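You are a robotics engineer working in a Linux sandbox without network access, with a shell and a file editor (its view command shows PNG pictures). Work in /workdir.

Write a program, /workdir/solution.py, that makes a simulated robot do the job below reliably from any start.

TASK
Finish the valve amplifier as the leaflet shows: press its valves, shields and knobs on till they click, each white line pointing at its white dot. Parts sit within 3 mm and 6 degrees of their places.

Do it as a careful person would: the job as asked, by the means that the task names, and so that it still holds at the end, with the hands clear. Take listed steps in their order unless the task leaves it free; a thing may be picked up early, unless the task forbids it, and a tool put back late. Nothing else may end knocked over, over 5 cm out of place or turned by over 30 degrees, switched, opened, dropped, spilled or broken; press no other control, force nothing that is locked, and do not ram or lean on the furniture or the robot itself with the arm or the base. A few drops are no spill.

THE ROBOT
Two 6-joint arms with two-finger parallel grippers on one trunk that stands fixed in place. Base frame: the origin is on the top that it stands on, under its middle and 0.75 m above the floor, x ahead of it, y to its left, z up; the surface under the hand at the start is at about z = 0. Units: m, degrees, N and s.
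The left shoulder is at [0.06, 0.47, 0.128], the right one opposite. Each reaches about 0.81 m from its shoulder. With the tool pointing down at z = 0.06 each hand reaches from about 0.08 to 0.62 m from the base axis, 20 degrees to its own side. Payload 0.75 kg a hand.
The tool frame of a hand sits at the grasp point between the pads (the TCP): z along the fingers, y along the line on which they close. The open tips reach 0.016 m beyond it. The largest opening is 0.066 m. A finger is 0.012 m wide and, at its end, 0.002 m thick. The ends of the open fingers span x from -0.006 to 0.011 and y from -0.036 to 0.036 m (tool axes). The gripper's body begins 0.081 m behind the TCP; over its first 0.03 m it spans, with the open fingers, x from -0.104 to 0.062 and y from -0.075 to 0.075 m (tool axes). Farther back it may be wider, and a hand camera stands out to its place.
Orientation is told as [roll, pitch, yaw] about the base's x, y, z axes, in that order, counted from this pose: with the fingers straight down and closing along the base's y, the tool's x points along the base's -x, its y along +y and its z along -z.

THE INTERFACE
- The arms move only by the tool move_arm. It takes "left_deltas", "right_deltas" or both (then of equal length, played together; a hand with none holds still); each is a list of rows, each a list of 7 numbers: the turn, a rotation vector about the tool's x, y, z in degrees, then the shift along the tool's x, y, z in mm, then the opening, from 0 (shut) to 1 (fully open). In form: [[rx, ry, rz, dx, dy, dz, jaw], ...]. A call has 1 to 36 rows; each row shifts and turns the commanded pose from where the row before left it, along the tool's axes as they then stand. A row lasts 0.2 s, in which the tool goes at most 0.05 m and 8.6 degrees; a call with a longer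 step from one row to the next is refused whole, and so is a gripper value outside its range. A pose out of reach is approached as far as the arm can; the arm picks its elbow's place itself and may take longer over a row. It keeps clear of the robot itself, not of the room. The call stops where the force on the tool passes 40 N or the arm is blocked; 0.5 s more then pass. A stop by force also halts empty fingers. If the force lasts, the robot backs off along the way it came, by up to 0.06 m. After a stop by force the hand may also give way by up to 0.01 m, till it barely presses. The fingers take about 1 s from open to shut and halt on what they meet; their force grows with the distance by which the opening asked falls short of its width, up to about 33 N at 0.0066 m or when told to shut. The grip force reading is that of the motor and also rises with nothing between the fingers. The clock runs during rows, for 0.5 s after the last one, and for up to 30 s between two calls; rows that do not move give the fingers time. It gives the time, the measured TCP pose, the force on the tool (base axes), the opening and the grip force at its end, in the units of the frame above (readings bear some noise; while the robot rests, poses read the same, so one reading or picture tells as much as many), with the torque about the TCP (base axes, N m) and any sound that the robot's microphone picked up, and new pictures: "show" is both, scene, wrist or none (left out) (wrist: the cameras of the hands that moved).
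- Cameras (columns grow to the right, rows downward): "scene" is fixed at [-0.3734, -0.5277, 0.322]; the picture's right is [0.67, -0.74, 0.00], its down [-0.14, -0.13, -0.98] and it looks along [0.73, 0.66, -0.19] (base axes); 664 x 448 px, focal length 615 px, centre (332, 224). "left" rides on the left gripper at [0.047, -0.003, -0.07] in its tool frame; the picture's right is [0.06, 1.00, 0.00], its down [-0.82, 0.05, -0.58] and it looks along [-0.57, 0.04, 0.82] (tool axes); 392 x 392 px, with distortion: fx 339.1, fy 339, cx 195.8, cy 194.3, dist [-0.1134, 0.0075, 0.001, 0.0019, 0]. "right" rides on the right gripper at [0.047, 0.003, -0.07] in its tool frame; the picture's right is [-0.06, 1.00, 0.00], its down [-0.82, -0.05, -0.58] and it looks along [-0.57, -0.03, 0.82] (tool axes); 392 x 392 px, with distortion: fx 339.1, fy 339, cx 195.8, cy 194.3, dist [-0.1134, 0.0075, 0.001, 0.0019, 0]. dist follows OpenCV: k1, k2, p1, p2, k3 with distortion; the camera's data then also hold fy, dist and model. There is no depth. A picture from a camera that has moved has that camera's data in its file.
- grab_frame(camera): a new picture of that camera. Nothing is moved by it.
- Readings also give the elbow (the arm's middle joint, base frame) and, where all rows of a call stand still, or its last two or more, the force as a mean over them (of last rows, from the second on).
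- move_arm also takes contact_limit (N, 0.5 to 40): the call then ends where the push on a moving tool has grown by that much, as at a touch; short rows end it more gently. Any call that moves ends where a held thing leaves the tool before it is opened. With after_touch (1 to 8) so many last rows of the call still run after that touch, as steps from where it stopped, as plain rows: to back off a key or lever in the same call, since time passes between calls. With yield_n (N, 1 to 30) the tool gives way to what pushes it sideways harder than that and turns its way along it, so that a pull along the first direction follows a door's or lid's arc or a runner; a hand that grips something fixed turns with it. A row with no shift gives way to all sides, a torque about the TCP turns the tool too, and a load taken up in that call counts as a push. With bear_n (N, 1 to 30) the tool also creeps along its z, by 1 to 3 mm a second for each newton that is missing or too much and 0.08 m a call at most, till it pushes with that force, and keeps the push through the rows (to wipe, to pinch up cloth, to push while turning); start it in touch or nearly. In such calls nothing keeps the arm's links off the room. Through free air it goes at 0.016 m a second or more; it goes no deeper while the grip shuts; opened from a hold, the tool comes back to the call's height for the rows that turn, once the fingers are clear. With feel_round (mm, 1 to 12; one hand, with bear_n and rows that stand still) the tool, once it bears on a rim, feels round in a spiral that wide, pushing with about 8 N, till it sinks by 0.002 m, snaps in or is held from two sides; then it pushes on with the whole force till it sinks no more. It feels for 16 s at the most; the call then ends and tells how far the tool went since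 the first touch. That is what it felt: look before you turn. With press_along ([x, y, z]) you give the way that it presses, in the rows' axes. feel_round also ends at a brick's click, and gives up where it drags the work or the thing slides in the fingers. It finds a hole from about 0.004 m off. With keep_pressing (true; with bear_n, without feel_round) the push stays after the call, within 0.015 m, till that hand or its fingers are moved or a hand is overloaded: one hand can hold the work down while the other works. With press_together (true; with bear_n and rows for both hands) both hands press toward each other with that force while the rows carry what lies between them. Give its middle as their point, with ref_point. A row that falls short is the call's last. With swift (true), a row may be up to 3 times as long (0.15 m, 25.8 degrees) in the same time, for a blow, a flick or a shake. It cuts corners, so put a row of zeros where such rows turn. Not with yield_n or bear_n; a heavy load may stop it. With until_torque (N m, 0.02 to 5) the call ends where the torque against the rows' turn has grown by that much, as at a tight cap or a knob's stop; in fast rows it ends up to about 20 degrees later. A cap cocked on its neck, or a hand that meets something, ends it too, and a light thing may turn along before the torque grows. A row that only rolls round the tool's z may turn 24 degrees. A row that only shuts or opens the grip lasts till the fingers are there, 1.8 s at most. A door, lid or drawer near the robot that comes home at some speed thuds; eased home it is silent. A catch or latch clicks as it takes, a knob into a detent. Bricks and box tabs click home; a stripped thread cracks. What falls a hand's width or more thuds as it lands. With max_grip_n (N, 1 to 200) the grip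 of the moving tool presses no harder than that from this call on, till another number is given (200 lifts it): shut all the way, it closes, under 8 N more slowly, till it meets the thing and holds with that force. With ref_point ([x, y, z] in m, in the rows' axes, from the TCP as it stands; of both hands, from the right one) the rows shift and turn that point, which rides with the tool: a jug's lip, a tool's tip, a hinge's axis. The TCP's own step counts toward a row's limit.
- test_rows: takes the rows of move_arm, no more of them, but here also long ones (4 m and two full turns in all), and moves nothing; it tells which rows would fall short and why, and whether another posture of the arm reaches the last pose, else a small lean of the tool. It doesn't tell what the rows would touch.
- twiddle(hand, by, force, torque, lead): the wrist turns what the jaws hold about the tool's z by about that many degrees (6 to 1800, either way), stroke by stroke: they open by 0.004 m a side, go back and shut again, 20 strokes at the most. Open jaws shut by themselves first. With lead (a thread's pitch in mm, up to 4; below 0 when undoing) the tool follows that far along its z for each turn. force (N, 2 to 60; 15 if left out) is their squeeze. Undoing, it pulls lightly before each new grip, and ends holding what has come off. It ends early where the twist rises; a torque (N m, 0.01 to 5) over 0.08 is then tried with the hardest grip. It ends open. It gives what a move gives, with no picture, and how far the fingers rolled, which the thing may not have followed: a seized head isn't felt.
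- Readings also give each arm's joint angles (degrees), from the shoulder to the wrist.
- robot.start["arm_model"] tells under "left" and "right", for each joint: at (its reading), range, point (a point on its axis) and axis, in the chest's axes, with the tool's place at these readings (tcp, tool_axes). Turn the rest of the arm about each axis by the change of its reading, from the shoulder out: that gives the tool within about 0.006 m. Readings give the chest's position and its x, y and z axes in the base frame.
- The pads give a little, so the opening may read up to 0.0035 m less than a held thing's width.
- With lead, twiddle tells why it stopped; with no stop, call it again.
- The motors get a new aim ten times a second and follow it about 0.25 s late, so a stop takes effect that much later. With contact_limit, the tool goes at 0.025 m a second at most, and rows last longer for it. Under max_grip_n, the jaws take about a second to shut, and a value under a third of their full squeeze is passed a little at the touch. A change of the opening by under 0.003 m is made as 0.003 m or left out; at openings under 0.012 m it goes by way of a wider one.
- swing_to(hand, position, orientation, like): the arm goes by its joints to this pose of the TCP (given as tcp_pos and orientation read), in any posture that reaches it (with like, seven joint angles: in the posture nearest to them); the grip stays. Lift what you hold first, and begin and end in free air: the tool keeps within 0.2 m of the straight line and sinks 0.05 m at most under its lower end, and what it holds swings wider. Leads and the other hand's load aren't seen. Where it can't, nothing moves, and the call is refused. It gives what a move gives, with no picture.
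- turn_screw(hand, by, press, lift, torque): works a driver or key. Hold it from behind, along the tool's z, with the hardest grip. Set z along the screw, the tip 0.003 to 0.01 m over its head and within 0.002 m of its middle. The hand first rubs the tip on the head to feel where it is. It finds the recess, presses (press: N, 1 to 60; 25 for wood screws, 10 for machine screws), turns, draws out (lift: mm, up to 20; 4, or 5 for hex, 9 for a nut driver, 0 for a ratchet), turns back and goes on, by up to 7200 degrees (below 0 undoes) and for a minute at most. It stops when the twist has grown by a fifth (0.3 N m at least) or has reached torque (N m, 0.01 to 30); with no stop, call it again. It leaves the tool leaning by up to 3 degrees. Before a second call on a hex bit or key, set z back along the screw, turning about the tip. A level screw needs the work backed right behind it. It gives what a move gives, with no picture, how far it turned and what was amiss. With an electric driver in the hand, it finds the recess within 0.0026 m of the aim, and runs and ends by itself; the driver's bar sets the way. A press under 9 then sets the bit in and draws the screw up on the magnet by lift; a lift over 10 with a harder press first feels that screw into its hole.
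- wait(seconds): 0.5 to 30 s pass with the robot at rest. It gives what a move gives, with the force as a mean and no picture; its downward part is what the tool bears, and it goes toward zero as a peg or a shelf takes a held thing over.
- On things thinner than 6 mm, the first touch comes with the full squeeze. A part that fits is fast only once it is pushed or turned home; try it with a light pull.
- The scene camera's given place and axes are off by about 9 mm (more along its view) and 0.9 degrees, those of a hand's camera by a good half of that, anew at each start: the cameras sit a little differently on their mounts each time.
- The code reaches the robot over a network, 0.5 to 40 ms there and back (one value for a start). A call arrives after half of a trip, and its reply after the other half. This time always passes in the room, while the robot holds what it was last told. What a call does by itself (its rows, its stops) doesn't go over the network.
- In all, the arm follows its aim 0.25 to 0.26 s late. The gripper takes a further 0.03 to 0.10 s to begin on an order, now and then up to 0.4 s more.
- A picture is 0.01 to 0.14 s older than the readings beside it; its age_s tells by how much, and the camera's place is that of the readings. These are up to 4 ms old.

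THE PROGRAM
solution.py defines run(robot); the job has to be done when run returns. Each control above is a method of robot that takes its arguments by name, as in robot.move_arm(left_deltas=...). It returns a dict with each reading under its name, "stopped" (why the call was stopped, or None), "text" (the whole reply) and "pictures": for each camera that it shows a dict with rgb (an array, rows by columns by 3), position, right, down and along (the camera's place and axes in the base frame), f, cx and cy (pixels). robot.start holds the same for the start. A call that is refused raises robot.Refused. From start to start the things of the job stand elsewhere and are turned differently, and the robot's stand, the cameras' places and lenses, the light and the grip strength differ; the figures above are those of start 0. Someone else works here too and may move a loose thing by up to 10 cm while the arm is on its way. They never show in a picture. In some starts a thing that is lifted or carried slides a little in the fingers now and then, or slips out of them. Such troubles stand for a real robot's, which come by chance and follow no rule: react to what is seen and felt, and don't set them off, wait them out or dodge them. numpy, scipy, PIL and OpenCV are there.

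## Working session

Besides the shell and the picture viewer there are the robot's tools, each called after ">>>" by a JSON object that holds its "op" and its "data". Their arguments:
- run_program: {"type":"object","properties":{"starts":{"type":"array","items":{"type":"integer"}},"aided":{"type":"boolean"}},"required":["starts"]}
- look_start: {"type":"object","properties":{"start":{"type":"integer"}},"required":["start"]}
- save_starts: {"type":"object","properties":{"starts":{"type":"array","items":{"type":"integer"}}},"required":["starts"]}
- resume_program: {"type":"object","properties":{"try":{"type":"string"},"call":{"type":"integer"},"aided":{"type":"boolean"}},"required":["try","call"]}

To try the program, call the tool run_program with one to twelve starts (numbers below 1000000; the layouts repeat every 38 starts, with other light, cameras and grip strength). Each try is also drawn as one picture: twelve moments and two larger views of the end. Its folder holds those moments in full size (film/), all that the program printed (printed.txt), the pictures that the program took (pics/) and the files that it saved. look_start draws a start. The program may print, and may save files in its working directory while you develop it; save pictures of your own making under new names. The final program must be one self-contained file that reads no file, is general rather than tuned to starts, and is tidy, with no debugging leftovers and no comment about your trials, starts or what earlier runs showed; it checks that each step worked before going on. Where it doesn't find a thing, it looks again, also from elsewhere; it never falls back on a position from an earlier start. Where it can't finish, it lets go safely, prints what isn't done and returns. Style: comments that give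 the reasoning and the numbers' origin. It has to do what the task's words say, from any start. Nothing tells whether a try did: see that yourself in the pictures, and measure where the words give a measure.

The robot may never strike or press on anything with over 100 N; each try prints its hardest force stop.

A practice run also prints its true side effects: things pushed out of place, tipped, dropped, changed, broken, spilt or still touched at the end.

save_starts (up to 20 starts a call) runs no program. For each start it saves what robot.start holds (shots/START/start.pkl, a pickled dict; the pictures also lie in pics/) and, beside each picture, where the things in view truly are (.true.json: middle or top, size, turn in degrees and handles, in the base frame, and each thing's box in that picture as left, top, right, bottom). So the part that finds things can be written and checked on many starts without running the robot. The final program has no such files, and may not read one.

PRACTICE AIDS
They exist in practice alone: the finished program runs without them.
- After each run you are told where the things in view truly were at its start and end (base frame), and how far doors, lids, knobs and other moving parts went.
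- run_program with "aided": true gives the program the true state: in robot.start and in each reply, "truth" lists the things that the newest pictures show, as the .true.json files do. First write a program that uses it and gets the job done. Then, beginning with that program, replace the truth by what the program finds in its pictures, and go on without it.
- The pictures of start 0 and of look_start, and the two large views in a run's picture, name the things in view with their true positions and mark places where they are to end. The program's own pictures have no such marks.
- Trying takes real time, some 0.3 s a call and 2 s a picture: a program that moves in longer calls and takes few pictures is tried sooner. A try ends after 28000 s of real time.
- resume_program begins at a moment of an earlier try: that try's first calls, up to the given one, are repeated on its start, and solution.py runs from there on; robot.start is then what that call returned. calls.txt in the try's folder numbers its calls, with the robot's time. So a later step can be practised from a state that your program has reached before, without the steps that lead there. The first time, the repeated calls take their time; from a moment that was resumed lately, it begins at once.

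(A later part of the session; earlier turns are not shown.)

```bash
cd /workdir; cat src/d_find.py
```

```text
# --------------------------------------------------------------------------- finding things by their outlines

FLAT_SIZE, FLAT_FOCAL = 432, 340.0
RED, BLACK, GLINT = range(3)


def ramp(x, low, high):
    return np.clip((x - low) / (high - low), 0, 1)


def blur(image, pixels):
    return cv2.GaussianBlur(np.float32(image), (0, 0), pixels)


def slopes(image):
    return [cv2.Scharr(image, -1, *order, scale=1 / 32) for order in ((1, 0), (0, 1))]


def packed(*layers):
    """Maps are kept as whole thousandths, which halves the memory that they take."""
    return (np.dstack(layers) * 1000).astype(np.int16)


def unpacked(values):
    return values * np.float32(0.001)


class Evidence:
    """What a view says of outlines, in a picture without distortion. `edges` holds their direction at twice
    its angle, with a strength relative to the surroundings so that light and shade count alike. `cues` holds
    how red, black and glinting it is, and `depth` how far off a known thing bars the sight."""

    def __init__(self, view, screens):
        self.view, self.camera = view, view.camera
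        rays = square(FLAT_SIZE, 1 / FLAT_FOCAL) + UP
        uv = view.project(rays, Pose()).astype(np.float32)
        picture = np.log(cv2.remap(view.rgb, uv, None, cv2.INTER_CUBIC, borderMode=cv2.BORDER_REPLICATE) + np.float32(20))
        smooth = blur(picture, 0.7)
        gx, gy = slopes(smooth)
        (gxx, gxy), (_, gyy) = slopes(gx), slopes(gy)
        # With the curvature added, a thin line answers in its middle, as a step does.
        xx, yy, xy = gx * gx + gxx * gxx + gxy * gxy, gy * gy + gyy * gyy + gxy * gxy, gx * gy + gxy * (gxx + gyy)
        power, lines = (xx + yy).mean(-1), np.dstack([(xx - yy).mean(-1), 2 * xy.mean(-1)])
        # Slopes under 0.015 a pixel are grain.
        self.edges = packed(lines / (0.5 * power + blur(power, 3) + 0.015 ** 2)[..., None])

        depth = np.full((FLAT_SIZE // 3,) * 2, 9.0)
        for screen in screens:
            depth = np.minimum(depth, screen.depth(self.camera.p, rays[1::3, 1::3] @ self.camera.R.T))
        depth = cv2.resize(depth, (FLAT_SIZE,) * 2, interpolation=cv2.INTER_NEAREST) * view.inside(uv, 3)
        for sign in (1, -1):
            corners = np.array([[(x, sign * (view.width / 2 + y), z) for x in (least, most) for y in (inner, outer)]
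                                for z, least, most, inner, outer in FINGER[2:]])
            for piece in zip(corners, corners[1:]):
                hull = cv2.convexHull(self.pixels(view.tool @ np.vstack(piece)).astype(np.int32))
                cv2.fillConvexPoly(depth, hull, 0)
                cv2.polylines(depth, [hull], True, 0, 8)
        self.depth = packed(depth)

        # Pins, mica and the chrome cap glint: they have strong edges in more than one direction.
        glint = np.sqrt(np.maximum(blur(power, 4) - np.linalg.norm(blur(lines, 4), axis=-1), 0) / 2)
        light = smooth.max(-1)
        self.cues = packed(ramp(smooth[..., 0] - smooth[..., 1], 0.35, 0.7),
                           ramp(np.percentile(light[depth > 0], 70) - light, 0.3, 0.8), ramp(glint, 0.025, 0.065))
        # Green and blue tell white from the red base as well as from the black one.
        self.white = packed(picture[..., 1:].mean(-1))[..., 0]

    def pixels(self, points):
        P = self.camera.local(points)
        return P[..., :2] / np.maximum(P[..., 2:], 1e-3) * FLAT_FOCAL + (FLAT_SIZE - 1) / 2

    def at(self, layers, points):
        return unpacked(sample(layers, self.pixels(points)))

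    def shows(self, points, depth=None):
        free = self.at((self.depth if depth is None else depth)[..., 0], points)
        return free > np.abs(self.camera.local(points)[..., 2] - 3 * MM)

    def uncovered(self, others):
        """Where in the picture there is none of the other parts."""
        free = np.ones(self.white.shape, np.uint8)
        for part in others:
            if self.camera.local(part.pose.p)[2] > part.kind.length:
                cv2.fillConvexPoly(free, cv2.convexHull(self.pixels(part.pose @ part.kind.skin).astype(np.int32)), 0)
        return cv2.erode(free, None)[..., None]

    def widened(self, pixels, others, with_cues=True):
        """Edges with depth, and cues. They are spread out, for poses that are still some pixels off, and lack
        what other parts account for."""
        free = self.uncovered(others)
        edges = self.edges * free
        if pixels > 0.5:
            edges = blur(edges, pixels) * np.float32(np.hypot(1, pixels / 1.1))
            edges /= np.maximum(unpacked(cv2.magnitude(*cv2.split(edges))), 1)[..., None]
        cues = blur(self.cues * free, max(pixels, 1)).astype(np.int16) if with_cues else None
        return np.dstack([edges.astype(np.int16), self.depth]), cues


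def pieces(corners, length=4.5):
    """Cuts a line through corners (mm) into pieces of about a length."""
    corners = np.asarray(corners, float)
    runs = [along(a, b, 2 + int(np.linalg.norm(b - a) / length)) for a, b in zip(corners, corners[1:])]
    return np.vstack([np.stack([run[:-1], run[1:]], 1) for run in runs])


def ring(x, y, z, radius):
    angles = np.linspace(0, 2 * np.pi, 1 + 2 * max(4, int(0.7 * radius)))
    return pieces(np.c_[x + radius * np.cos(angles), y + radius * np.sin(angles), z + 0 * angles], 99)


def oblong(x, y, z):
    return pieces([(-x, -y, z), (x, -y, z), (x, y, z), (-x, y, z), (-x, -y, z)], 6)


class Shape:
    """An outline that can be laid over pictures. Its pose is a middle and a direction: for the things that
    lie flat on the table that of their x axis. `strength` is how well each piece shows as a rule."""

    free, spots = np.array([1, 1, 0]), ()

    def __init__(self, lines, strength=0.7):
        self.lines, self.strength = lines * MM, np.full(len(lines), strength, np.float32)
        self.lever = np.linalg.norm(self.lines, axis=-1).mean()
        # The pieces' weights for each 5 degrees of the eye's elevation.
        self.weights = np.tile(self.strength, (37, 1))

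    def frames(self, directions, to_eye):
        up = np.broadcast_to(UP, directions.shape)
        return np.stack([directions, np.cross(up, directions), up], -1)

    def score(self, camera, maps, middles, directions, stride):
        """For each pose: the length of outline, in pixels, that a view bears out less half of what it should,
        and the length that it can see. Rough poses are tried with every few pieces, and more leniently."""
        to_eye = unit(camera.p - middles)
        frames = self.frames(directions, to_eye)
        elevation = np.arcsin(np.sum(frames[..., 2] * to_eye, -1).clip(-1, 1)) / DEG
        seen_as = np.concatenate([camera.R.T @ frames, camera.local(middles)[..., None]], -1).astype(np.float32)

        def project(points):
            x, y, z = seen_as.transpose(1, 0, 2) @ np.c_[points, np.ones(len(points))].T.astype(np.float32)
            z = np.maximum(z, 10 * MM)
            return x / z * FLAT_FOCAL + (FLAT_SIZE - 1) / 2, y / z * FLAT_FOCAL + (FLAT_SIZE - 1) / 2, z

        def read(layers, u, v):
            return [unpacked(layer) for layer in cv2.split(cv2.remap(layers, u, v, cv2.INTER_LINEAR))]

        (u0, v0, z), (u1, v1, _) = project(self.lines[::stride, 0]), project(self.lines[::stride, 1])
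        du, dv = u1 - u0, v1 - v0
        straight, slanted, depth = read(maps[0], (u0 + u1) / 2, (v0 + v1) / 2)
        length = np.sqrt(du * du + dv * dv) + 1e-6
        edge = np.maximum((straight * (dv * dv - du * du) - 2 * slanted * du * dv) / (length * length), -0.3)
        weight = self.weights[np.round(elevation / 5).astype(int) + 18, ::stride] * length * (depth > z - 5 * MM)
        gain = stride * np.sum(weight * (edge - self.strength[::stride] / (1 + stride)), 1)
        seen = stride * weight.sum(1)
        if len(self.spots):
            cue, worth, steepest = self.spots[:, 3:].T
            u, v, z = project(self.spots[:, :3])
            weight = worth * MM * FLAT_FOCAL / z * (read(maps[0], u, v)[2] > z - 5 * MM) * (elevation[:, None] < steepest)
            gain += np.sum(weight * (np.choose(cue.astype(int), read(maps[1], u, v)) - 0.55), 1)
            seen += weight.sum(1)
        return gain, seen


class Kind(Shape):
    """A kind of part: a solid of revolution, given in mm from its foot. Its direction is that of its axis, and
    its outline's x faces the eye.
    body: cylinders (from height, to height, radius) that the hand has to respect
    holds: where it may be pinched (from height, to height, cost)
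    opaque: frusta (height, radius, height, radius) that hide what lies behind them
    flanks: frusta with a strength
    rims: (height, radius, strength)
    grain: (from height, to height, radius, strength) where shading and highlights run along the axis
    spots: (x, y, height, cue, worth in mm of outline, greatest elevation from which it shows)
    line: the white line's ends (radius, height, radius, height) and its width"""

    free = np.ones(3)

    def __init__(self, name, wanted, body, holds, opaque, flanks, rims, grain, spots=(), line=None):
        length = body[-1][1]
        self.name, self.wanted, self.holds = name, wanted, holds
        self.length, self.radius = length * MM, max(radius for _, _, radius in body) * MM
        self.body = np.array(body) - [length / 2, length / 2, 0]
        self.skin = np.vstack([ring(0, 0, h, r)[:, 0] for low, high, r in self.body
                               for h in np.linspace(low, high, 2 + int((high - low) / 10))]) * MM
        groups = [(pieces([(0, sign * r0, h0), (0, sign * r1, h1)]), strength)
                  for h0, r0, h1, r1, strength in flanks for sign in (1, -1)]
        groups += [(ring(0, 0, h, r), strength) for h, r, strength in rims]
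        low, high, radius, strength = grain
        groups += [(pieces(radius * heading(angle * DEG) + np.outer([low, high], UP), 9), strength)
                   for angle in (-42, -13, 13, 42)]
        lines = np.vstack([group for group, _ in groups])
        super().__init__(lines - UP * length / 2, [strength for group, strength in groups for _ in group])
        self.spots = np.array([(x * MM, y * MM, (h - length / 2) * MM, *rest) for x, y, h, *rest in spots])
        if line:
            r0, h0, r1, h1, width = np.array(line) * MM
            self.line, self.line_width = along(EX * r0 + UP * h0, EX * r1 + UP * h1, 10) - UP * self.length / 2, width
            self.line_faces = UP if h0 == h1 else EX
        _, slope, rise = unit(lines[:, 1] - lines[:, 0]).T
        for weights, elevation in zip(self.weights, np.arange(-90, 91, 5) * DEG):
            sight = np.array([np.cos(elevation), 0, np.sin(elevation)])
            x, y, z = np.moveaxis(lines[:, :1] + np.arange(1, length)[:, None] * sight, -1, 0)
            for h0, r0, h1, r1 in opaque:
                inside = (z > h0 + 0.5) & (z < h1 - 0.5) & (np.hypot(x, y) < np.interp(z, (h0, h1), (r0, r1)) - 0.7)
                weights[inside.any(1)] = 0
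            # A cone's flank is its outline only when seen from the side, and the same goes for the grain.
            weights[(rise > 0.1) & (np.abs(slope * sight[2]) > 0.3)] = 0
            weights[(rise > 0.1) & (lines[:, 0, 0] * abs(sight[2]) > 0.75 * lines[:, 0, 0])] = 0

    def frames(self, directions, to_eye):
        across = unit(np.cross(directions, to_eye))
        return np.stack([np.cross(across, directions), across, directions], -1)


def valve(name, length, base, mica, colour, worth):
    """From the foot up: spigot and pins, the base, glass with two mica discs, and a chrome cap."""
    socle, cone = (13, 14.9, base, 14.9), (length - 9.6, 12.5, length, 3.9)
    return Kind(name, 2,
                body=[(0, 13, 4), (13, base, 14.7), (base, length - 8, 13.8), (length - 8, length - 4, 8.5),
                      (length - 4, length, 4)],
                holds=[(base + 5, length - 14, 0), (16, base - 3, 0.5), (4, 9, 6)],
                opaque=[(0, 4, 13, 4), socle, (mica, 5, length - 20, 5), (length - 16, 11.5, *cone[:2]), cone],
                flanks=[(*socle, 0.8), (2, 9.4, 11, 9.4, 0.5), (2, 3.5, 11, 3.5, 0.5),
                        (base + 2, 14.1, length - 10, 14.1, 0.4), (*cone, 0.3)],
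                rims=[(13.5, 14.7, 0.65), (base, 14.9, 0.5), (mica, 12.2, 0.75), (length - 21, 12.1, 0.4),
                      (length - 16.3, 12.6, 0.45), (*cone[:2], 0.4), (*cone[2:], 0.35)],
                grain=(mica + 3, length - 23, 14, 0.36),
                spots=[(0, 0, length - 13, GLINT, 25, 91), (0, 0, 7, GLINT, 25, 30), (0, 0, mica - 2, GLINT, 12, 50)]
                + [(x, y, (13 + base) / 2, colour, worth, 68) for x, y in ((14, 0), (11, -9), (11, 9))],
                line=(15, 16, 15, base - 3, 3.1))


# All measures below were taken from hand camera pictures of the things in known places.
SHORT, TALL = VALVES = valve("short valve", 69, 30.3, 38.4, RED, 18), valve("tall valve", 95, 33.3, 42, BLACK, 3)
SHIELD = Kind("shield", 2, body=[(0, 76, 18.2)], holds=[(20, 64, 0)], opaque=[(0, 18, 76, 18)],
              flanks=[(2, 18, 74, 18, 0.85)], rims=[(0.3, 18.1, 0.7), (76, 16.9, 0.7), (76, 8.7, 0.7)],
              grain=(6, 70, 18, 0.36))
KNOB = Kind("knob", 3, body=[(0, 2.6, 11.7), (2.6, 18, 10.3)], holds=[(8, 12, 0)],
            opaque=[(0, 11.8, 2.6, 11.8), (0, 10.3, 17.5, 10.3)],
            flanks=[(0, 11.9, 2.6, 11.9, 0.7), (4, 10.4, 17, 10.4, 0.8)],
            rims=[(0.3, 11.9, 0.7), (17.8, 10.1, 0.6)], grain=(5.5, 15, 10.3, 0.36),
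            spots=[(0, 0, 9, BLACK, 12, 91), (0, -6, 9, BLACK, 10, 91), (0, 6, 9, BLACK, 10, 91)],
            line=(1.5, 18, 9, 18, 2.6))

FOAM_TOP = 23.5 * MM
HOLES = np.array([(x, y) for x in (-31, 31) for y in (-35, 35)]) * MM
VALVE_BOARD = Shape(np.vstack([oblong(56, 65.5, 23), oblong(62.5, 72.5, 8)] + [ring(*hole / MM, 23, 5.5) for hole in HOLES]))
KNOB_BOARD = Shape(oblong(65, 80, 8))
# The amplifier's deck, its wooden cheeks and the tops of its transformers.
AMPLIFIER = Shape(np.vstack([oblong(100, 90, 50.7), oblong(111, 92, 52)] + [oblong(33, 20, 102) + (x, 63, 0) for x in (-52, 52)]))
# The leaflet's edge and the frames of its pictures, as (across, up the sheet); it leans back by 30 degrees.
LEAFLET = Shape(np.vstack([pieces([(u, w / 2 - 98, w * 0.866) for u, w in line], 14) for line in (
    [(-210, 7), (210, 7), (210, 305), (-210, 305), (-210, 7)], [(-201, 145), (201, 145)],
    [(-201, 13), (201, 13), (201, 275), (-201, 275), (-201, 13)], [(-100.5, 13), (-100.5, 275)])]), 0.5)


def total_score(shape, evidences, maps, middles, directions, stride=1):
    gain, seen = np.zeros((2, len(middles)))
    for evidence, picture in zip(evidences, maps):
        x, y, z = evidence.camera.local(middles).T
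        near = np.flatnonzero(np.maximum(np.abs(x), np.abs(y)) < 0.6 * z + 1.5 * shape.lever)
        for chunk in np.array_split(near, len(near) // 700 + 1) if len(near) else []:
            more = shape.score(evidence.camera, picture, middles[chunk], directions[chunk], stride)
            gain[chunk] += more[0]
            seen[chunk] += more[1]
    return gain, seen


def distinct(gain, middles, directions, lever, apart, count):
    """The indices of the best poses that are not the same pose over again."""
    keys, kept = np.c_[middles, directions * lever], []
    left = np.argsort(-gain)[:200 * count]
    while len(left) and len(kept) < count:
        kept.append(left[0])
        left = left[np.sum((keys[left] - keys[left[0]]) ** 2, axis=1) > apart ** 2]
    return kept


def fit(shape, evidences, middles, directions, doubt, rng, count, others=()):
    """Climbs from rough poses, each within `doubt` of the truth if it is the right one, by random steps on
    ever sharper edges, and drops the poorer ones on the way. Gives (gain, seen, middle, direction), best first."""
    while True:
        maps = [e.widened(0.55 * doubt * FLAT_FOCAL / max(e.camera.p[2] - middles[0, 2], 0.15), others, len(shape.spots))
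                for e in evidences]
        stride = 3 if doubt > 3 * MM else 2 if doubt > 1.5 * MM else 1
        gain, seen = total_score(shape, evidences, maps, middles, directions, stride)
        kept = distinct(gain, middles, directions, shape.lever, 1.5 * doubt + 2 * MM, count)
        middles, directions, each = middles[kept], directions[kept], np.arange(len(kept))
        if doubt < 0.2 * MM:
            return list(zip(gain[kept], seen[kept], middles, directions))
        tries = int(np.clip(1000 / len(kept), 16, 120))
        for size in doubt * np.array([0.6, 0.45, 0.3]):
            steps = rng.normal(0, size, (2, len(kept), tries, 3)) * shape.free
            steps[:, :, 0] = 0
            moved, turned = middles[:, None] + steps[0], unit(directions[:, None] + steps[1] / shape.lever)
            gain, _ = total_score(shape, evidences, maps, moved.reshape(-1, 3), turned.reshape(-1, 3), stride)
            best = gain.reshape(len(kept), tries).argmax(1)
            middles, directions = moved[each, best], turned[each, best]
        doubt, count, maps = doubt / 2, max(count // 2, min(count, 4)), None


def find_flat(shape, evidences, low, high, yaws, rng):
    """The pose of a thing that lies flat somewhere between two corners, or None."""
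    count = int(np.prod(np.subtract(high, low)) * np.ptp(yaws) * shape.lever / (7 * MM) ** 3)
    middles = np.c_[rng.uniform(low, high, (count, 2)), np.zeros(count)]
    gain, seen, middle, direction = fit(shape, evidences, middles, heading(rng.uniform(*yaws, count)), 6 * MM, rng, 60)[0]
    return Pose(axes_from(UP, direction), middle) if gain > 0.07 * max(seen, 500) else None


class Part:
    """A loose or fitted part. Its pose lies at its middle, z along its axis and, once `lined`, x toward its
    white line. `quality` tells how well the pictures bear that out; `fitted` is the step that it has fulfilled."""

    def __init__(self, kind, middle, axis):
        self.kind, self.pose = kind, Pose(axes_from(axis, EX), middle)
        self.lined, self.fitted, self.quality = False, None, 0.0

    def solid(self):
        return Stack(self.pose, self.kind.body)

    def upright(self):
        return self.pose.R[2, 2] > np.cos(12 * DEG)

    def rests(self, scene):
        """Whether it touches something without being inside it. A spigot may be in a hole, a knob on a shaft."""
        points = np.vstack([self.kind.skin, -UP * self.kind.length / 2])
        gaps = room(scene.solids(self), self.pose @ points, 10 * MM)
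        return gaps.min() < 4 * MM and gaps[np.hypot(*points[:, :2].T) > 5 * MM].min() > -5 * MM


def resting_poses(kind, evidences, scene, low, high, rng):
    """Random poses in which a part might lie, stand or lean between two corners, whose heights are those
    of the ground. Its first spot is put only where the views agree on that spot's cue."""
    ahead = kind.spots[0, 2] if len(kind.spots) else 0
    least, most = np.add(low, UP * 6 * MM), np.add(high, UP * (kind.length / 2 + ahead + 5 * MM))
    places = rng.uniform(least, most, (int(np.prod(most - least) / (4.5 * MM) ** 3), 3))
    if len(kind.spots):
        cue, shown = np.zeros((2, len(places)))
        for evidence in evidences:
            layer = (evidence.cues * evidence.uncovered(scene.parts))[..., int(kind.spots[0, 3])]
            shows = evidence.shows(places)
            cue += shows * evidence.at(blur(layer, 3), places)
            shown += shows
        places = places[np.argsort((0.5 - cue) / (shown + 1))[:3000]]
    places = places[room(scene.solids(), places) > 0.5 * kind.radius]
    count = 150000 if len(kind.spots) else 300000
    mode = rng.choice(3, count, p=[0.5, 0.1, 0.4])
    rise = np.choose(mode, [rng.normal(0, 0.06, count), rng.choice([1, 1, -1], count), rng.uniform(-0.4, 1, count)])
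    level = np.sqrt(1 - rise ** 2)
    directions = heading(rng.uniform(0, 2 * np.pi, count)) * level[:, None] + rise[:, None] * UP
    middles = rng.choice(places, count) + rng.normal(0, 1.5 * MM, (count, 3)) - ahead * directions
    lowest = middles[:, 2] - np.abs(rise) * kind.length / 2 - level * kind.radius
    kept = (lowest > low[2] - 8 * MM) & (lowest < high[2] + 5 * MM)
    return middles[kept], directions[kept]


def find_parts(kinds, evidences, scene, low, high, rng):
    """Adds missing parts to the scene, the surest first, since each then accounts for what it covers."""
    while set(kinds) & set(scene.missing()):
        known, pool = len(scene.parts), []
        for kind in kinds:
            if kind in scene.missing():
                poses = resting_poses(kind, evidences, scene, low, high, rng)
                pool += [Part(kind, *found[2:]) for found in fit(kind, evidences, *poses, 5 * MM, rng, 400, scene.parts)]
        while True:
            maps = [evidence.widened(0, scene.parts) for evidence in evidences]
            scores = [(*np.ravel(total_score(part.kind, evidences, maps, part.pose.p[None], part.pose.R[None, :, 2])), part)
                      for part in pool if part.kind in scene.missing() and part.rests(scene)]
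            gain, seen, part = max(scores, key=lambda score: score[0], default=(0, 1, None))
            if gain < max(40, 0.04 * seen):
                break
            part.quality = gain / seen
            scene.parts.append(part)
        if len(scene.parts) == known:
            break


def aligned(kind, pose, evidence, reach, others=()):
    """The pose shifted across the line of sight so that it suits one view best, and how well it then does."""
    for step, pixels in ((reach / 8, 1), (reach / 40, 0)):
        middles = pose.p + square(17, step).reshape(-1, 3) @ axes_from(pose.p - evidence.camera.p, EX).T
        directions = np.tile(pose.R[:, 2], (len(middles), 1))
        gain, seen = total_score(kind, [evidence], [evidence.widened(pixels, others)], middles, directions)
        best = np.argmax(gain - np.linalg.norm(middles - pose.p, axis=1) / MM)
        pose = Pose(pose.R, middles[best])
    return pose, gain[best] / (seen[best] + 30)


def line_contrast(kind, pose, evidence, angles, offset=0.0, others=()):
    """For the white line turned to each angle about the pose's z: how well a view shows both of its edges,
    and the share of it that is in sight."""
    axes = pose.R @ turns(UP, angles)
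    middles, across = pose.p + np.einsum("aij,kj->aki", axes, kind.line + EY * offset), axes[:, None, :, 1]
    sight = unit(evidence.camera.p - middles)
    shows = evidence.shows(middles, evidence.depth * evidence.uncovered(others))
    shows &= np.sum(sight * (axes @ kind.line_faces)[:, None], -1) > 0.12
    shows &= np.abs(np.sum(sight * across, -1)) < 0.8
    blurred = 1.2 * evidence.view.pixel_size(pose.p)
    steps = [evidence.at(evidence.white, middles + side * across * (kind.line_width / 2 - blurred))
             - evidence.at(evidence.white, middles + side * across * (kind.line_width / 2 + blurred)) for side in (1, -1)]
    contrast = np.sqrt(np.sqrt(np.maximum(steps[0], 0) * np.maximum(steps[1], 0)))
    return (contrast * shows).sum(1) / np.maximum(shows.sum(1), 3), shows.mean(1)


def summit(angles, values):
    """The middle of the highest peak."""
    offsets = wrapped(angles - angles[values.argmax()])
    weights = np.maximum(values - 0.8 * values.max(), 1e-9) * (np.abs(offsets) < 15 * DEG)
    return angles[values.argmax()] + weights @ offsets / weights.sum()


def find_line(kind, pose, evidences, others):
    """Looks all round a part for its white line, which unlike a highlight stays put from view to view.
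    Gives the line's angle about the pose's z, and by how much it outdoes anything else."""
    angles, total, views = np.arange(360) * DEG, 0, 0
    for evidence in evidences:
        contrast, share = line_contrast(kind, aligned(kind, pose, evidence, 1.5 * MM, others)[0], evidence, angles, 0, others)
        total, views = total + contrast * np.minimum(2 * share, 1), views + np.minimum(2 * share, 1)
    clarity = total / (views + 0.5)
    return summit(angles, clarity), clarity.max() - np.roll(clarity, -clarity.argmax())[25:-25].max()


def line_turn(kind, pose, evidence, others=()):
    """By how much a part's line is turned from the pose's x in one close view, and how well it shows.
    A knob's line tells that by its own direction, wherever its middle may be."""
    angles = np.arange(-32, 32.1, 0.5) * DEG
    offsets = np.arange(-2, 2.1, 0.1) * MM if kind is KNOB else [0]
    contrast = np.max([line_contrast(kind, pose, evidence, angles, offset, others)[0] for offset in offsets], 0)
    return summit(angles, contrast ** 4), contrast.max()


def slide_between(kind, held, before, after, rng):
    """How a part has slid between the pads from one picture to another, in the tool frame; None if it hasn't.
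    The camera rides with the part, so the part's edges stay on the same pixels unless it slides."""
    strong = (before.depth[::2, ::2, 0] > 0) & (np.linalg.norm(unpacked(before.edges[::2, ::2]), axis=-1) > 0.35)
    rays = (square(FLAT_SIZE, 1 / FLAT_FOCAL) + UP)[::2, ::2][strong]
    # Each edge is taken to lie where its ray has gone 4 mm into the part, or else as deep as it goes.
    points = before.view.arm.mount() @ (rays[:, None] * np.arange(40, 190, 3)[:, None] * MM)
    gaps = np.maximum(Stack(held, kind.body).distance(points), -4 * MM)
    own = np.flatnonzero(gaps.min(1) < 0.7 * MM)
    if len(own) < 50:
        return None
    own = own[::len(own) // 900 + 1]
    points, edges = points[own, gaps[own].argmin(1)], unpacked(before.edges[::2, ::2][strong][own])

    # One picture hardly tells depth, so slides downward, as that was then or is now, count as the likeliest.
    ways = np.array([5 * before.view.tool.R[2], 5 * after.view.tool.R[2], 1.2 * EX, 1.2 * UP]) * [MM, 0, MM]
    axis = held.R[:, 2]
    pinch = held.p + axis * np.clip((UP * 9 * MM - held.p) @ axis, -kind.length / 2, kind.length / 2)
    best = np.zeros((1, 5))
    for pixels, size in ((4, 1.2), (2.5, 0.5), (1.5, 0.2), (0.8, 0.08)):
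        tried = np.vstack([np.zeros(5), best, rng.choice(best, 1500) + rng.normal(0, size, (1500, 5))])
        R = turns(EY, tried[:, 4] * 8 * DEG)
        slides = Pose(R, pinch - R @ pinch + tried[:, :4] @ ways)
        found = after.at(after.widened(pixels, (), False)[0], placed(after.view.tool @ slides, points))
        match = np.mean(np.sum(found[..., :2] * edges, -1) * (found[..., 2] > 0), 1)
        order = np.argsort(0.02 * np.linalg.norm(tried, axis=1) - match)
        best = tried[order[:30]]
    # A part that is where it was matches by 0.2 to 0.4.
    return slides[order[0]] if match[order[0]] > max(1.3 * match[0], 0.13) else None


def refit(part, evidences, others, rng):
    """Fits a part anew, either way round, and looks for its line. True if the views leave no doubt."""
    kind = part.kind

    def near(middle, axis, spread):
        middles = middle + rng.normal(0, spread, (2000, 3))
        directions = unit(axis + rng.normal(0, 2 * spread / kind.lever, (2000, 3)))
        return fit(kind, evidences, middles, directions, 3 * MM, rng, 24, others)[0]

    first = near(part.pose.p, part.pose.R[:, 2], 4 * MM)
    (gain, seen, middle, axis), (second, *_) = sorted([first, near(first[2], -first[3], 2 * MM)], key=lambda found: -found[0])
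    # What nearly stands does stand: at a slant it would fall.
    part.pose, part.quality = Pose(axes_from(UP if axis[2] > np.cos(6 * DEG) else axis, EX), middle), gain / (seen + 100)
    part.margin, part.line = gain - second, None  # DEV
    if kind is SHIELD or not part.upright():
        return gain - second > 40
    angle, clarity = find_line(kind, part.pose, evidences, others)
    part.line = angle, clarity  # DEV
    part.pose, part.lined = part.pose @ Pose(turn(UP * angle)), clarity > 0.2
    return part.lined
```

```bash
cd /workdir; cat src/e_plan.py x_dev.py
```

```text
# --------------------------------------------------------------------------- how to hold a part and where to put it

ROLLS = np.arange(0, 360, 15) * DEG
PAD_MIDDLE = 2 * MM
MOVE_COST = 3.0


def grip_poses(grips):
    """The tool's pose in the part's frame for grips (height on the axis that is pinched, how far beyond the
    TCP that is, the tool's angle from the axis, its roll about the axis, the fingers' gap before they shut)."""
    height, beyond, pitch, roll, _ = np.moveaxis(grips, -1, 0)
    R = turns(UP, roll) @ turns(EY, pitch + np.pi)
    return Pose(R, height[..., None] * UP - PAD_MIDDLE * R[..., 0] - beyond[..., None] * R[..., 2])


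def grip_width(kind, grips):
    return 2 * MM * kind.body[np.minimum(np.searchsorted(kind.body[:, 1], grips[..., 0] / MM), len(kind.body) - 1), 2]


def grip_spans(kind, grips):
    """The fingers' openings when shut and when open."""
    return grip_width(kind, grips)[..., None] + grips[..., 4:] * [0, 2]


def finger_points(tools, openings):
    return placed(tools, fingers(0) + openings[..., None, None] * (fingers(1) - fingers(0)))


def holding_cost(kind, grips):
    """How poor grips are in themselves: infinite where the hand would be in the part's way."""
    height, beyond, pitch, _, gap = np.moveaxis(grips, -1, 0)
    tools, body = grip_poses(grips), Stack(Pose(), kind.body)
    free = body.distance(finger_points(tools, grip_width(kind, grips))).min(-1) > -1.8 * MM
    free &= (body.distance(placed(tools, HAND_BALLS[:, :3])) - HAND_BALLS[:, 3]).min(-1) > 1 * MM
    low, high, price = np.transpose(kind.holds) * [[MM], [MM], [1]]
    held = height[..., None] + kind.length / 2
    cost = np.where((held >= low - 1e-6) & (held <= high + 1e-6), price, np.inf).min(-1)
    # Near the tips the pads are narrow, so a part is held by little there, above all if it lies across them.
    cost = cost + (0.15 + np.sin(pitch) ** 2) * (np.maximum(beyond - 4 * MM, 0) / (5 * MM)) ** 2 + cramped(gap)
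    return np.where(free & (beyond > -6 * MM) & (beyond < 13 * MM) & (gap < 10 * MM), cost, np.inf)


def unseen_cost(kind, grips, mount):
    """For fitting, the hand's camera has to show the white line: within its field, not at too flat an angle
    and, on a valve, from in front, where an error of the valve's place doesn't look like a turn."""
    if kind is SHIELD:
        return 0
    cameras = grip_poses(grips) @ mount
    sight = unit(cameras.p - kind.line.mean(0))
    outside = np.maximum(np.arccos(-np.sum(sight * cameras.R[..., 2], -1)) - 24 * DEG, 0) / (2.5 * DEG)
    flat = np.maximum(0.25 - sight @ kind.line_faces, 0) / 0.07
    aside = wrapped(grips[..., 3] - np.pi) / (40 * DEG) * (kind in VALVES)
    return np.minimum(outside ** 2 + flat ** 2 + aside ** 2, 8)


def cramped(clearance):
    return (np.maximum(5 * MM - clearance, 0) / (2.5 * MM)) ** 2


def way_out(tools):
    """The way up that doesn't take the fingers toward what lies between them."""
    closing = tools.R[..., 1]
    return unit(UP - closing[..., 2:] * closing)


def reach_cost(arm, tools, rise):
    """How awkward an array of tool poses are for an arm to get into and to rise out of."""
    q, high = arm.solve(tools), arm.solve(tools.shifted(way_out(tools) * rise))
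    spare = np.minimum(range_left(q), range_left(high))
    tilt = np.arccos(-tools.R[..., 2, 2].clip(-1, 1))
    # A stretched arm is imprecise, and so is one that works at the end of a joint's range.
    cost = (tilt / (38 * DEG)) ** 2 + (np.maximum(47 * DEG - q[..., 2], 0) / (9 * DEG)) ** 2
    cost += (np.maximum(9 * DEG - spare, 0) / (6 * DEG)) ** 2
    # Plans stay short of the hard limits, since a part never sits in the hand quite as planned.
    cost += (np.maximum(4 * DEG - spare, 0) / (0.7 * DEG)) ** 2 + (np.maximum(tilt - 67 * DEG, 0) / (2 * DEG)) ** 2
    cost += (np.maximum(np.abs(q[..., 3]) - 90 * DEG, 0) / (30 * DEG)) ** 2
    for barred in arm.barred:
        cost += 20 * (np.abs(q - barred).max(-1) < 12 * DEG)
    folded = q[..., 2] > 125 * DEG
    cost[folded] += cramped(own_room(arm, q[folded], tools[folded]))
    return np.where((spare > 0.5 * DEG) & (tilt < 76 * DEG) & (np.abs(q - high).max(-1) < 40 * DEG), cost, np.inf)


def hand_room(solids, tools, spans):
    """The room that the hand has in a list of poses and a little way out of them, with its fingers at either
    end of their span."""
    least = np.inf
    for poses in (tools, tools.shifted(way_out(tools) * 22 * MM)):
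        least = np.minimum(least, (room(solids, placed(poses, HAND_BALLS[:, :3]), 40 * MM) - HAND_BALLS[:, 3]).min(-1))
        for openings in np.transpose(spans):
            least = np.minimum(least, room(solids, finger_points(poses, openings), 5 * MM).min(-1))
    return least


class Place:
    """Somewhere to take a part from or to put it. `entry` is how far it has to be lowered after it first
    meets something; `onward` is, for each roll about its axis, the cost of what would be left to do."""

    def __init__(self, pose, entry=0.0, final=False):
        self.pose, self.entry, self.final = pose, entry, final
        self.onward = np.zeros(len(ROLLS))

    def rolled(self):
        return self.pose @ Pose(turns(UP, ROLLS), np.zeros((len(ROLLS), 3)))

    def costs(self, arms, solids, tools, spans):
        """The cost of an array of tool poses for each arm, and the room that they have."""
        cost = np.array([reach_cost(arm, tools, self.entry + 25 * MM) for arm in arms])
        usable = cost.min(0) < np.inf
        clearance = np.full(usable.shape, -np.inf)
        if usable.any():
            clearance[usable] = hand_room(solids, tools[usable], np.broadcast_to(spans, (*usable.shape, 2))[usable])
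        return cost * (2 if self.final else 1) + cramped(clearance), clearance


Plan = namedtuple("Plan", "cost room part arm grip place")


def grip_grid(kind):
    """A kind's usable grips, by rolls and all else, and what each costs in itself."""
    heights = [h for low, high, _ in kind.holds for h in np.linspace(low, high, 1 + int((high - low) / 11))]
    grips = np.array([(h * MM - kind.length / 2, beyond * MM, pitch * DEG, 0, 4 * MM) for h in heights
                      for beyond in (2, 9) for pitch in range(-130, 131, 10)])
    cost = holding_cost(kind, grips)
    return grips[cost < np.inf] + ROLLS[:, None, None] * np.eye(5)[3], cost[cost < np.inf]


def plan_move(arms, solids, part, goal, stops, rng):
    """The first move of the cheapest way to bring a part to its goal, if need be with stops where it is put
    down and taken anew, or by the other hand."""
    kind, here = part.kind, Place(part.pose, 25 * MM)
    grips, holding = grip_grid(kind)
    tools, spans = grip_poses(grips), grip_spans(kind, grips)

    def table(place):
        """Costs by the part's roll at the place, by arm, and by grip."""
        cost = place.costs(arms, solids, place.pose @ tools, spans)[0]
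        return np.array([np.roll(cost, -k, axis=1) for k in range(len(ROLLS))])

    def unseen(grips, place):
        return unseen_cost(kind, grips, arms[0].mount()) if place.final else 0

    places = [goal] + stops
    tables = [table(place) + unseen(grips, place) for place in places]
    for stop in stops:
        stop.onward = np.full(len(ROLLS), np.inf)
    for _ in range(3):
        ahead = np.min([(costs + place.onward[:, None, None, None]).min(0) for place, costs in zip(places, tables)], 0)
        for stop, costs in zip(stops, tables[1:]):
            stop.onward = (costs + ahead + holding).min(axis=(1, 2, 3)) + MOVE_COST

    # Only a part that stands upright keeps its roll when the fingers shut.
    direct = kind is SHIELD or (part.lined and part.upright())
    first, options = table(here)[0] + holding, []
    for place, costs in list(zip(places, tables))[0 if direct else 1:]:
        total = first + costs + place.onward[:, None, None, None]
        for side, arm in enumerate(arms):
            roll, *index = np.unravel_index(total[:, side].argmin(), total[:, side].shape)
            options.append((total[:, side].min(), len(options), arm, grips[tuple(index)], place, roll))

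    def polished(cost, _, arm, grip, place, roll):
        """Tight spots lie between the grid's steps."""
        for size in (1, 1, 0.7, 0.5, 0.3):
            tried = grip + rng.normal(0, size, (120, 5)) * [3 * MM, 3 * MM, 6 * DEG, 7 * DEG, 1.5 * MM]
            tried[0] = grip
            held, spread = grip_poses(tried), grip_spans(kind, tried)
            taking, room_here = here.costs([arm], solids, part.pose @ held, spread)
            putting, room_there = place.costs([arm], solids, place.rolled()[roll] @ held, spread)
            total = taking[0] + putting[0] + holding_cost(kind, tried) + unseen(tried, place) + place.onward[roll]
            best = total.argmin()
            grip = tried[best]
        return Plan(total[best], min(room_here[best], room_there[best], grip[4]), part, arm, grip, place)

    plans = [polished(*option) for option in sorted(options)[:4] if option[0] < np.inf]
    return min(plans, key=lambda plan: plan.cost, default=Plan(np.inf, -np.inf, part, None, None, None))


def best_grip(arms, solids, part, grips, spans, own_costs=0):
    """The arm and the one of some grips that best suit a part which is to stay where it is."""
    costs = Place(part.pose, final=True).costs(arms, solids, part.pose @ grip_poses(grips), spans)[0] + own_costs
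    if costs.min() > 40:
        raise Setback(f"the hand can't get at a {part.kind.name}")
    side, *index = np.unravel_index(costs.argmin(), costs.shape)
    return arms[side], grips[tuple(index)]


def goal_place(amp, kind, index):
    """A valve's base sits on its socket, a shield on the deck, a knob 1.3 mm above it."""
    if kind is KNOB:
        xy, foot, line, entry = SHAFTS[index], DECK + 1.3 * MM, SHAFT_DOT, 12.5 * MM
    elif kind is SHIELD:
        xy, foot, line, entry = SOCKETS[index], DECK - 0.7 * MM, EX, 70 * MM
    else:
        xy, foot, line, entry = SOCKETS[index], SOCKET_TOP - 13 * MM, SOCKET_DOT, 13 * MM
    goal = Place(amp @ Pose(axes_from(UP, line), np.r_[xy, foot + kind.length / 2]), entry, final=True)
    if kind is not SHIELD:
        goal.onward[1:] = np.inf
    return goal


def free_holes(scene, part):
    """A valve can stand only in a hole of its board."""
    others = [other.solid() for other in scene.parts if other is not part]
    poses = [scene.valve_board @ Pose(p=np.r_[hole, FOAM_TOP - 13 * MM + part.kind.length / 2]) for hole in HOLES]
    return [Place(pose, 13 * MM) for pose in poses if room(others, pose @ part.kind.skin).min() > 4 * MM]


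def level_places(scene, part, standing, bare, rng, count=7):
    """Free places where a part can stand, on the table or the knobs' board, or lie on the table."""
    kind, solids, places = part.kind, scene.solids(part), []
    for _ in range(400):
        axis = UP if standing else heading(rng.uniform(0, 7))
        floor = rng.choice([0, 8 * MM]) if standing else 0
        middle = np.r_[rng.uniform([0.14, -0.33], [0.46, 0.33]) + scene.amp.p[:2] * [0, 1], floor]
        # All round it the ground is level and nothing stands near.
        around = middle + heading(ROLLS) * (kind.radius + 8 * MM)
        around = np.vstack([around + (axis - axis * UP) * kind.length * end for end in (-0.5, 0, 0.5)])
        level = np.abs(room(solids, around + UP * 12 * MM) - 12 * MM).max() < 0.5 * MM
        if level and (floor or bare(around)):
            places.append(Place(Pose(axes_from(axis, EX), middle + UP * (kind.length / 2 if standing else kind.radius))))
        if len(places) == count:
            break
    return places


import sys,pickle,time,traceback,resource
np.set_printoptions(precision=2,suppress=True,linewidth=200)
NAMES={'short valve':'short valve','tall valve':'tall valve','shield':'valve shield','knob':'pointer knob'}
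class Dev(Job):
    def __init__(s,robot):
        super().__init__(robot);s.V=[];s.L=[];s.T={};s.G=None;s.tag='cal';s.t0=time.process_time();s.truth=[];s.acc=[];s.nset=0
        look=s.driver.look
        def mylook(arm):
            v=look(arm);v.n=len(s.V);s.truth=s.driver.reply.get('truth',[])
            for t in s.truth:
                if t['name']=='valve amplifier': s.T['amp']=t
                if t['name'] in('valve amplifier','valve board','knob board','amplifier leaflet'):
                    u=s.U.setdefault(t['name'],t)
                    if np.linalg.norm(np.subtract(u['centre'],t['centre']))>.0025 or abs(u['yaw']-t['yaw'])>1.5: s.P('  MOVED',t['name'],np.subtract(t['centre'],u['centre'])/MM,t['yaw']-u['yaw']);s.U[t['name']]=t
            s.V.append(dict(side=v.arm.side,q=v.q,width=v.width,tag=s.tag,t=s.driver.reply['clock'],truth=[t for t in s.truth if t['name'] in NAMES.values() or 'board' in t['name'] or t['name']=='valve amplifier'],part=s.part and s.part.kind.name,held=s.part and (s.held.R,s.held.p),
                 parts=[(p.kind.name,p.pose.R,p.pose.p) for p in s.scene.parts],
                 pic=dict(jpg=cv2.imencode('.jpg',v.rgb,[1,97,cv2.IMWRITE_JPEG_SAMPLING_FACTOR,cv2.IMWRITE_JPEG_SAMPLING_FACTOR_444])[1],f=v.focal[0],fy=v.focal[1],cx=v.centre[0],cy=v.centre[1],dist=v.dist)))
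            return v
        s.driver.look=mylook;s.M=[];follow=s.driver.follow;s.f=open('log.txt','w')
        def myfollow(arm,path,**o):
            q0=s.driver.joints(arm);t0=s.driver.reply['clock'];ok=False
            try: follow(arm,path,**o);ok=True
            finally: s.M.append(dict(side=arm.side,q0=q0,path=np.array(path),trim=arm.trim.copy(),q1=s.driver.joints(arm),ok=ok,t0=t0,t1=s.driver.reply['clock'],who=sys._getframe(1).f_code.co_name,who2=sys._getframe(2).f_code.co_name,F=s.load(arm),held=s.part is not None,w=s.driver.width(arm)))
        s.driver.follow=myfollow;send=s.driver.send;receive=s.driver.receive
        def mysend(arm,*a,**o):
            try: send(arm,*a,**o)
            except Stopped as e:
                s.P('  STOP',[f.name for f in traceback.extract_stack()[-7:-1] if f.name not in('follow','myfollow','play')],str(e)[:110],(s.driver.joints(arm)/DEG).round(),arm.in_step);raise
        s.driver.send=mysend
        def myreceive(r):
            receive(r);h=r.get('heard')
            if h:
                s.acc.append('<%s>'%h)
                if str(h)!='snap': s.P('  HEARD',h)
        s.driver.receive=myreceive;s.U={}
    def load(s,arm): return np.array(s.driver.reply.get(arm.side+'_mean force',s.driver.reply[arm.side+'_ft_force']))
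    def P(s,*a): print('%4.0f %3d'%(s.driver.reply['clock'],len(s.V)),*a,flush=True,file=s.f)
    def cmp(s,kind,pose,line=True):
        T=[t for t in s.truth if t['name']==NAMES[kind.name]]
        if not T or s.G is None: return ''
        t=min(T,key=lambda t:np.linalg.norm(s.G@np.array(t['centre'])-pose.p));o='e%.1f,%.1f,%.1f t%.0f/%d'%(*((pose.p-s.G@np.array(t['centre']))/MM),np.arccos(pose.R[2,2].clip(-1,1))/DEG,t['tilt'])
        if line and t['tilt']<15 and kind is not SHIELD: o+=' y%.1f'%(wrapped(yaw_of(pose)-yaw_of(s.G)-(t['yaw']-(135 if kind is KNOB else 90))*DEG)/DEG)
        return o
    def hl(s,tag):
        s.tag=tag;v=s.driver.look(s.arm);return '[%s w%.1f %s]'%(tag,v.width/MM,s.cmp(s.part.kind,v.tool@s.held))
    def calibrate_arms(s):
        super().calibrate_arms();t=s.T.get('amp');s.P('cal',s.scene.amp.p,'cpu %.0f'%(time.process_time()-s.t0))
        if t: s.G=s.scene.amp@flat_pose(*t['centre'][:2],t['yaw']*DEG).inv()
    def survey(s):
        s.tag='survey';super().survey();sc=s.scene;s.P('survey',[int(bool(x)) for x in(sc.leaflet,sc.valve_board,sc.knob_board)],' '.join('%s%.0f:%.2f'%(p.kind.name[:3],np.arccos(p.pose.R[2,2].clip(-1,1))/DEG,p.quality) for p in sc.parts if not p.fitted),'MISSING' if sc.missing() else '','cpu %.0f'%(time.process_time()-s.t0))
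    def search(s,*a):
        s.tag='search';s.P('search');super().search(*a);s.P('searched',[k.name for k in s.scene.missing()])
    def examine(s,part):
        tag=s.tag;s.tag='examine';n=len(s.V);r=super().examine(part);s.tag=tag
        s.P('examine',part.kind.name,(part.pose.p/MM).round(),'n',len(s.V)-n,'q%.2f f%.0f'%(part.quality,getattr(part,'margin',0)),'l%.2f'%part.line[1] if getattr(part,'line',None) else '',s.cmp(part.kind,part.pose),'' if r else 'GONE');return r
    def press(s,tool):
        super().press(tool);s.acc.append('d%s'%((s.driver.tool(s.arm).p-tool.p)/MM).round(1))
        if s.part: s.acc.append(s.hl('pressed'))
    def push_home(s,part):
        s.acc=[];h=np.nan
        try: h=super().push_home(part);return h
        finally: s.tag='pushed';s.driver.look(s.arm);s.P('   push',part.kind.name,s.arm.side,' '.join(s.acc),'h%.1f'%(h/MM),s.cmp(part.kind,part.pose));s.acc=[]
    def grasp(s,*a):
        s.tag='closed';super().grasp(*a);s.acc.append('[closed w%.1f %s]'%(s.sight.view.width/MM,s.cmp(s.part.kind,s.sight.view.tool@s.held)))
    def take(s,*a):
        s.tag='pre';s.acc=[]
        try: super().take(*a)
        finally: s.P('  ',' '.join(s.acc))
    def watch(s,line):
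        s.tag='line' if line else 'hover';r=super().watch(line)
        if not line: s.acc.append('[hover %s]'%s.cmp(s.part.kind,s.driver.tool(s.arm)@s.held,False))
        return r
    def follow_amp(s):
        s.tag='amp';a=s.scene.amp;super().follow_amp()
        if a is not s.scene.amp: s.P('AMP SHIFT',np.array(a.gap(s.scene.amp))/[MM,DEG])
    def follow_board(s):
        s.tag='board';a=s.scene.valve_board;super().follow_board();b=s.scene.valve_board;t=[t for t in s.truth if t['name']=='valve board']
        s.P('board',(b.p-a.p)[:2]/MM,'e',(b.p-s.G@np.array(t[0]['centre']))[:2]/MM if t and s.G else '')
    def line_miss(s,k):
        s.tag='knob';s.acc=[];m=super().line_miss(k);s.P('knob miss %.1f'%(m/DEG),*s.acc,s.cmp(KNOB,k.pose));s.acc=[];return m
    def release(s,*a):
        if s.tag!='pressed': s.acc.append(s.hl('down'))
        super().release(*a)
    def put(s,place,*a):
        part=s.part;s.acc=[];s.tag='put';n=s.driver.snaps
        try: super().put(place,*a)
        finally: s.P('  ',' '.join(s.acc));s.acc=[]
        s.tag='after';s.driver.look(s.arm);s.P('  put',s.cmp(part.kind,part.pose,place.final),'CLICKED' if s.driver.snaps>n else '')
    def note(s,w,*a):
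        if w=='plan':
            p=a[0];g=p.grip
            s.P('plan',p.part.kind.name,'NONE' if g is None else '%s c%.1f r%.1f h%.0f b%.0f p%.0f roll%.0f g%.1f > %s %s'%(p.arm.side,p.cost,p.room/MM,(g[0]+p.part.kind.length/2)/MM,g[1]/MM,g[2]/DEG,g[3]/DEG,g[4]/MM,'GOAL' if p.place.final else 'UP' if p.place.pose.R[2,2]>.9 else 'LIE',(p.place.pose.p/MM).round()),'cpu %.0f'%(time.process_time()-s.t0))
        elif w=='pre': s.acc.append('pre%.2f'%a[0])
        elif w=='low': s.acc.append('%.0f:%.1f'%(a[0]/MM,a[1]/MM))
        elif w=='press': s.acc.append('F%d:%.0f'%(a[0],s.load(s.arm)[2]))
        elif w=='line': s.acc.append('[L%.1f c%.2f %s]'%(a[1]/DEG,a[2],s.cmp(s.part.kind,a[0].tool@s.held)))
        elif w=='slid': s.acc.append('SLID%s,%.0f'%(((s.held.p-a[0].p)/MM).round(1),s.held.gap(a[0])[1]/DEG))
        elif w=='knob': s.acc+=['%.1f/%.2f'%(x/DEG,c) for x,c in a[0][1:]]
        elif w=='amp': s.P('amp',np.array(a[0])/[MM,DEG] if a[0] else 'UNSEEN')
        else:
            s.P(w,*a);s.nset+=1
            if s.nset>7 or s.driver.reply['clock']>5500: raise RuntimeError('too many setbacks')
    def dump(s):
        sc=s.scene;f=lambda p:p and (p.R,p.p)
        pickle.dump(dict(arms={a.side:dict(a.__dict__,command=None,nominal_mount=f(a.nominal_mount)) for a in s.arms},amp=f(sc.amp),G=f(s.G),V=s.V,M=s.M,flats=[f(p) for p in(sc.valve_board,sc.knob_board,sc.leaflet)]),open('log.pkl','wb'))
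def run(robot):
    j=Dev(robot)
    try: j.work()
    except Exception: j.P(traceback.format_exc()[-700:])
    j.finish();j.P('END',len(j.to_do()));j.dump();print('END fitted',len(j.scene.fitted()),'cpu %.0f'%(time.process_time()-j.t0),'MB',resource.getrusage(0).ru_maxrss//1024)
```

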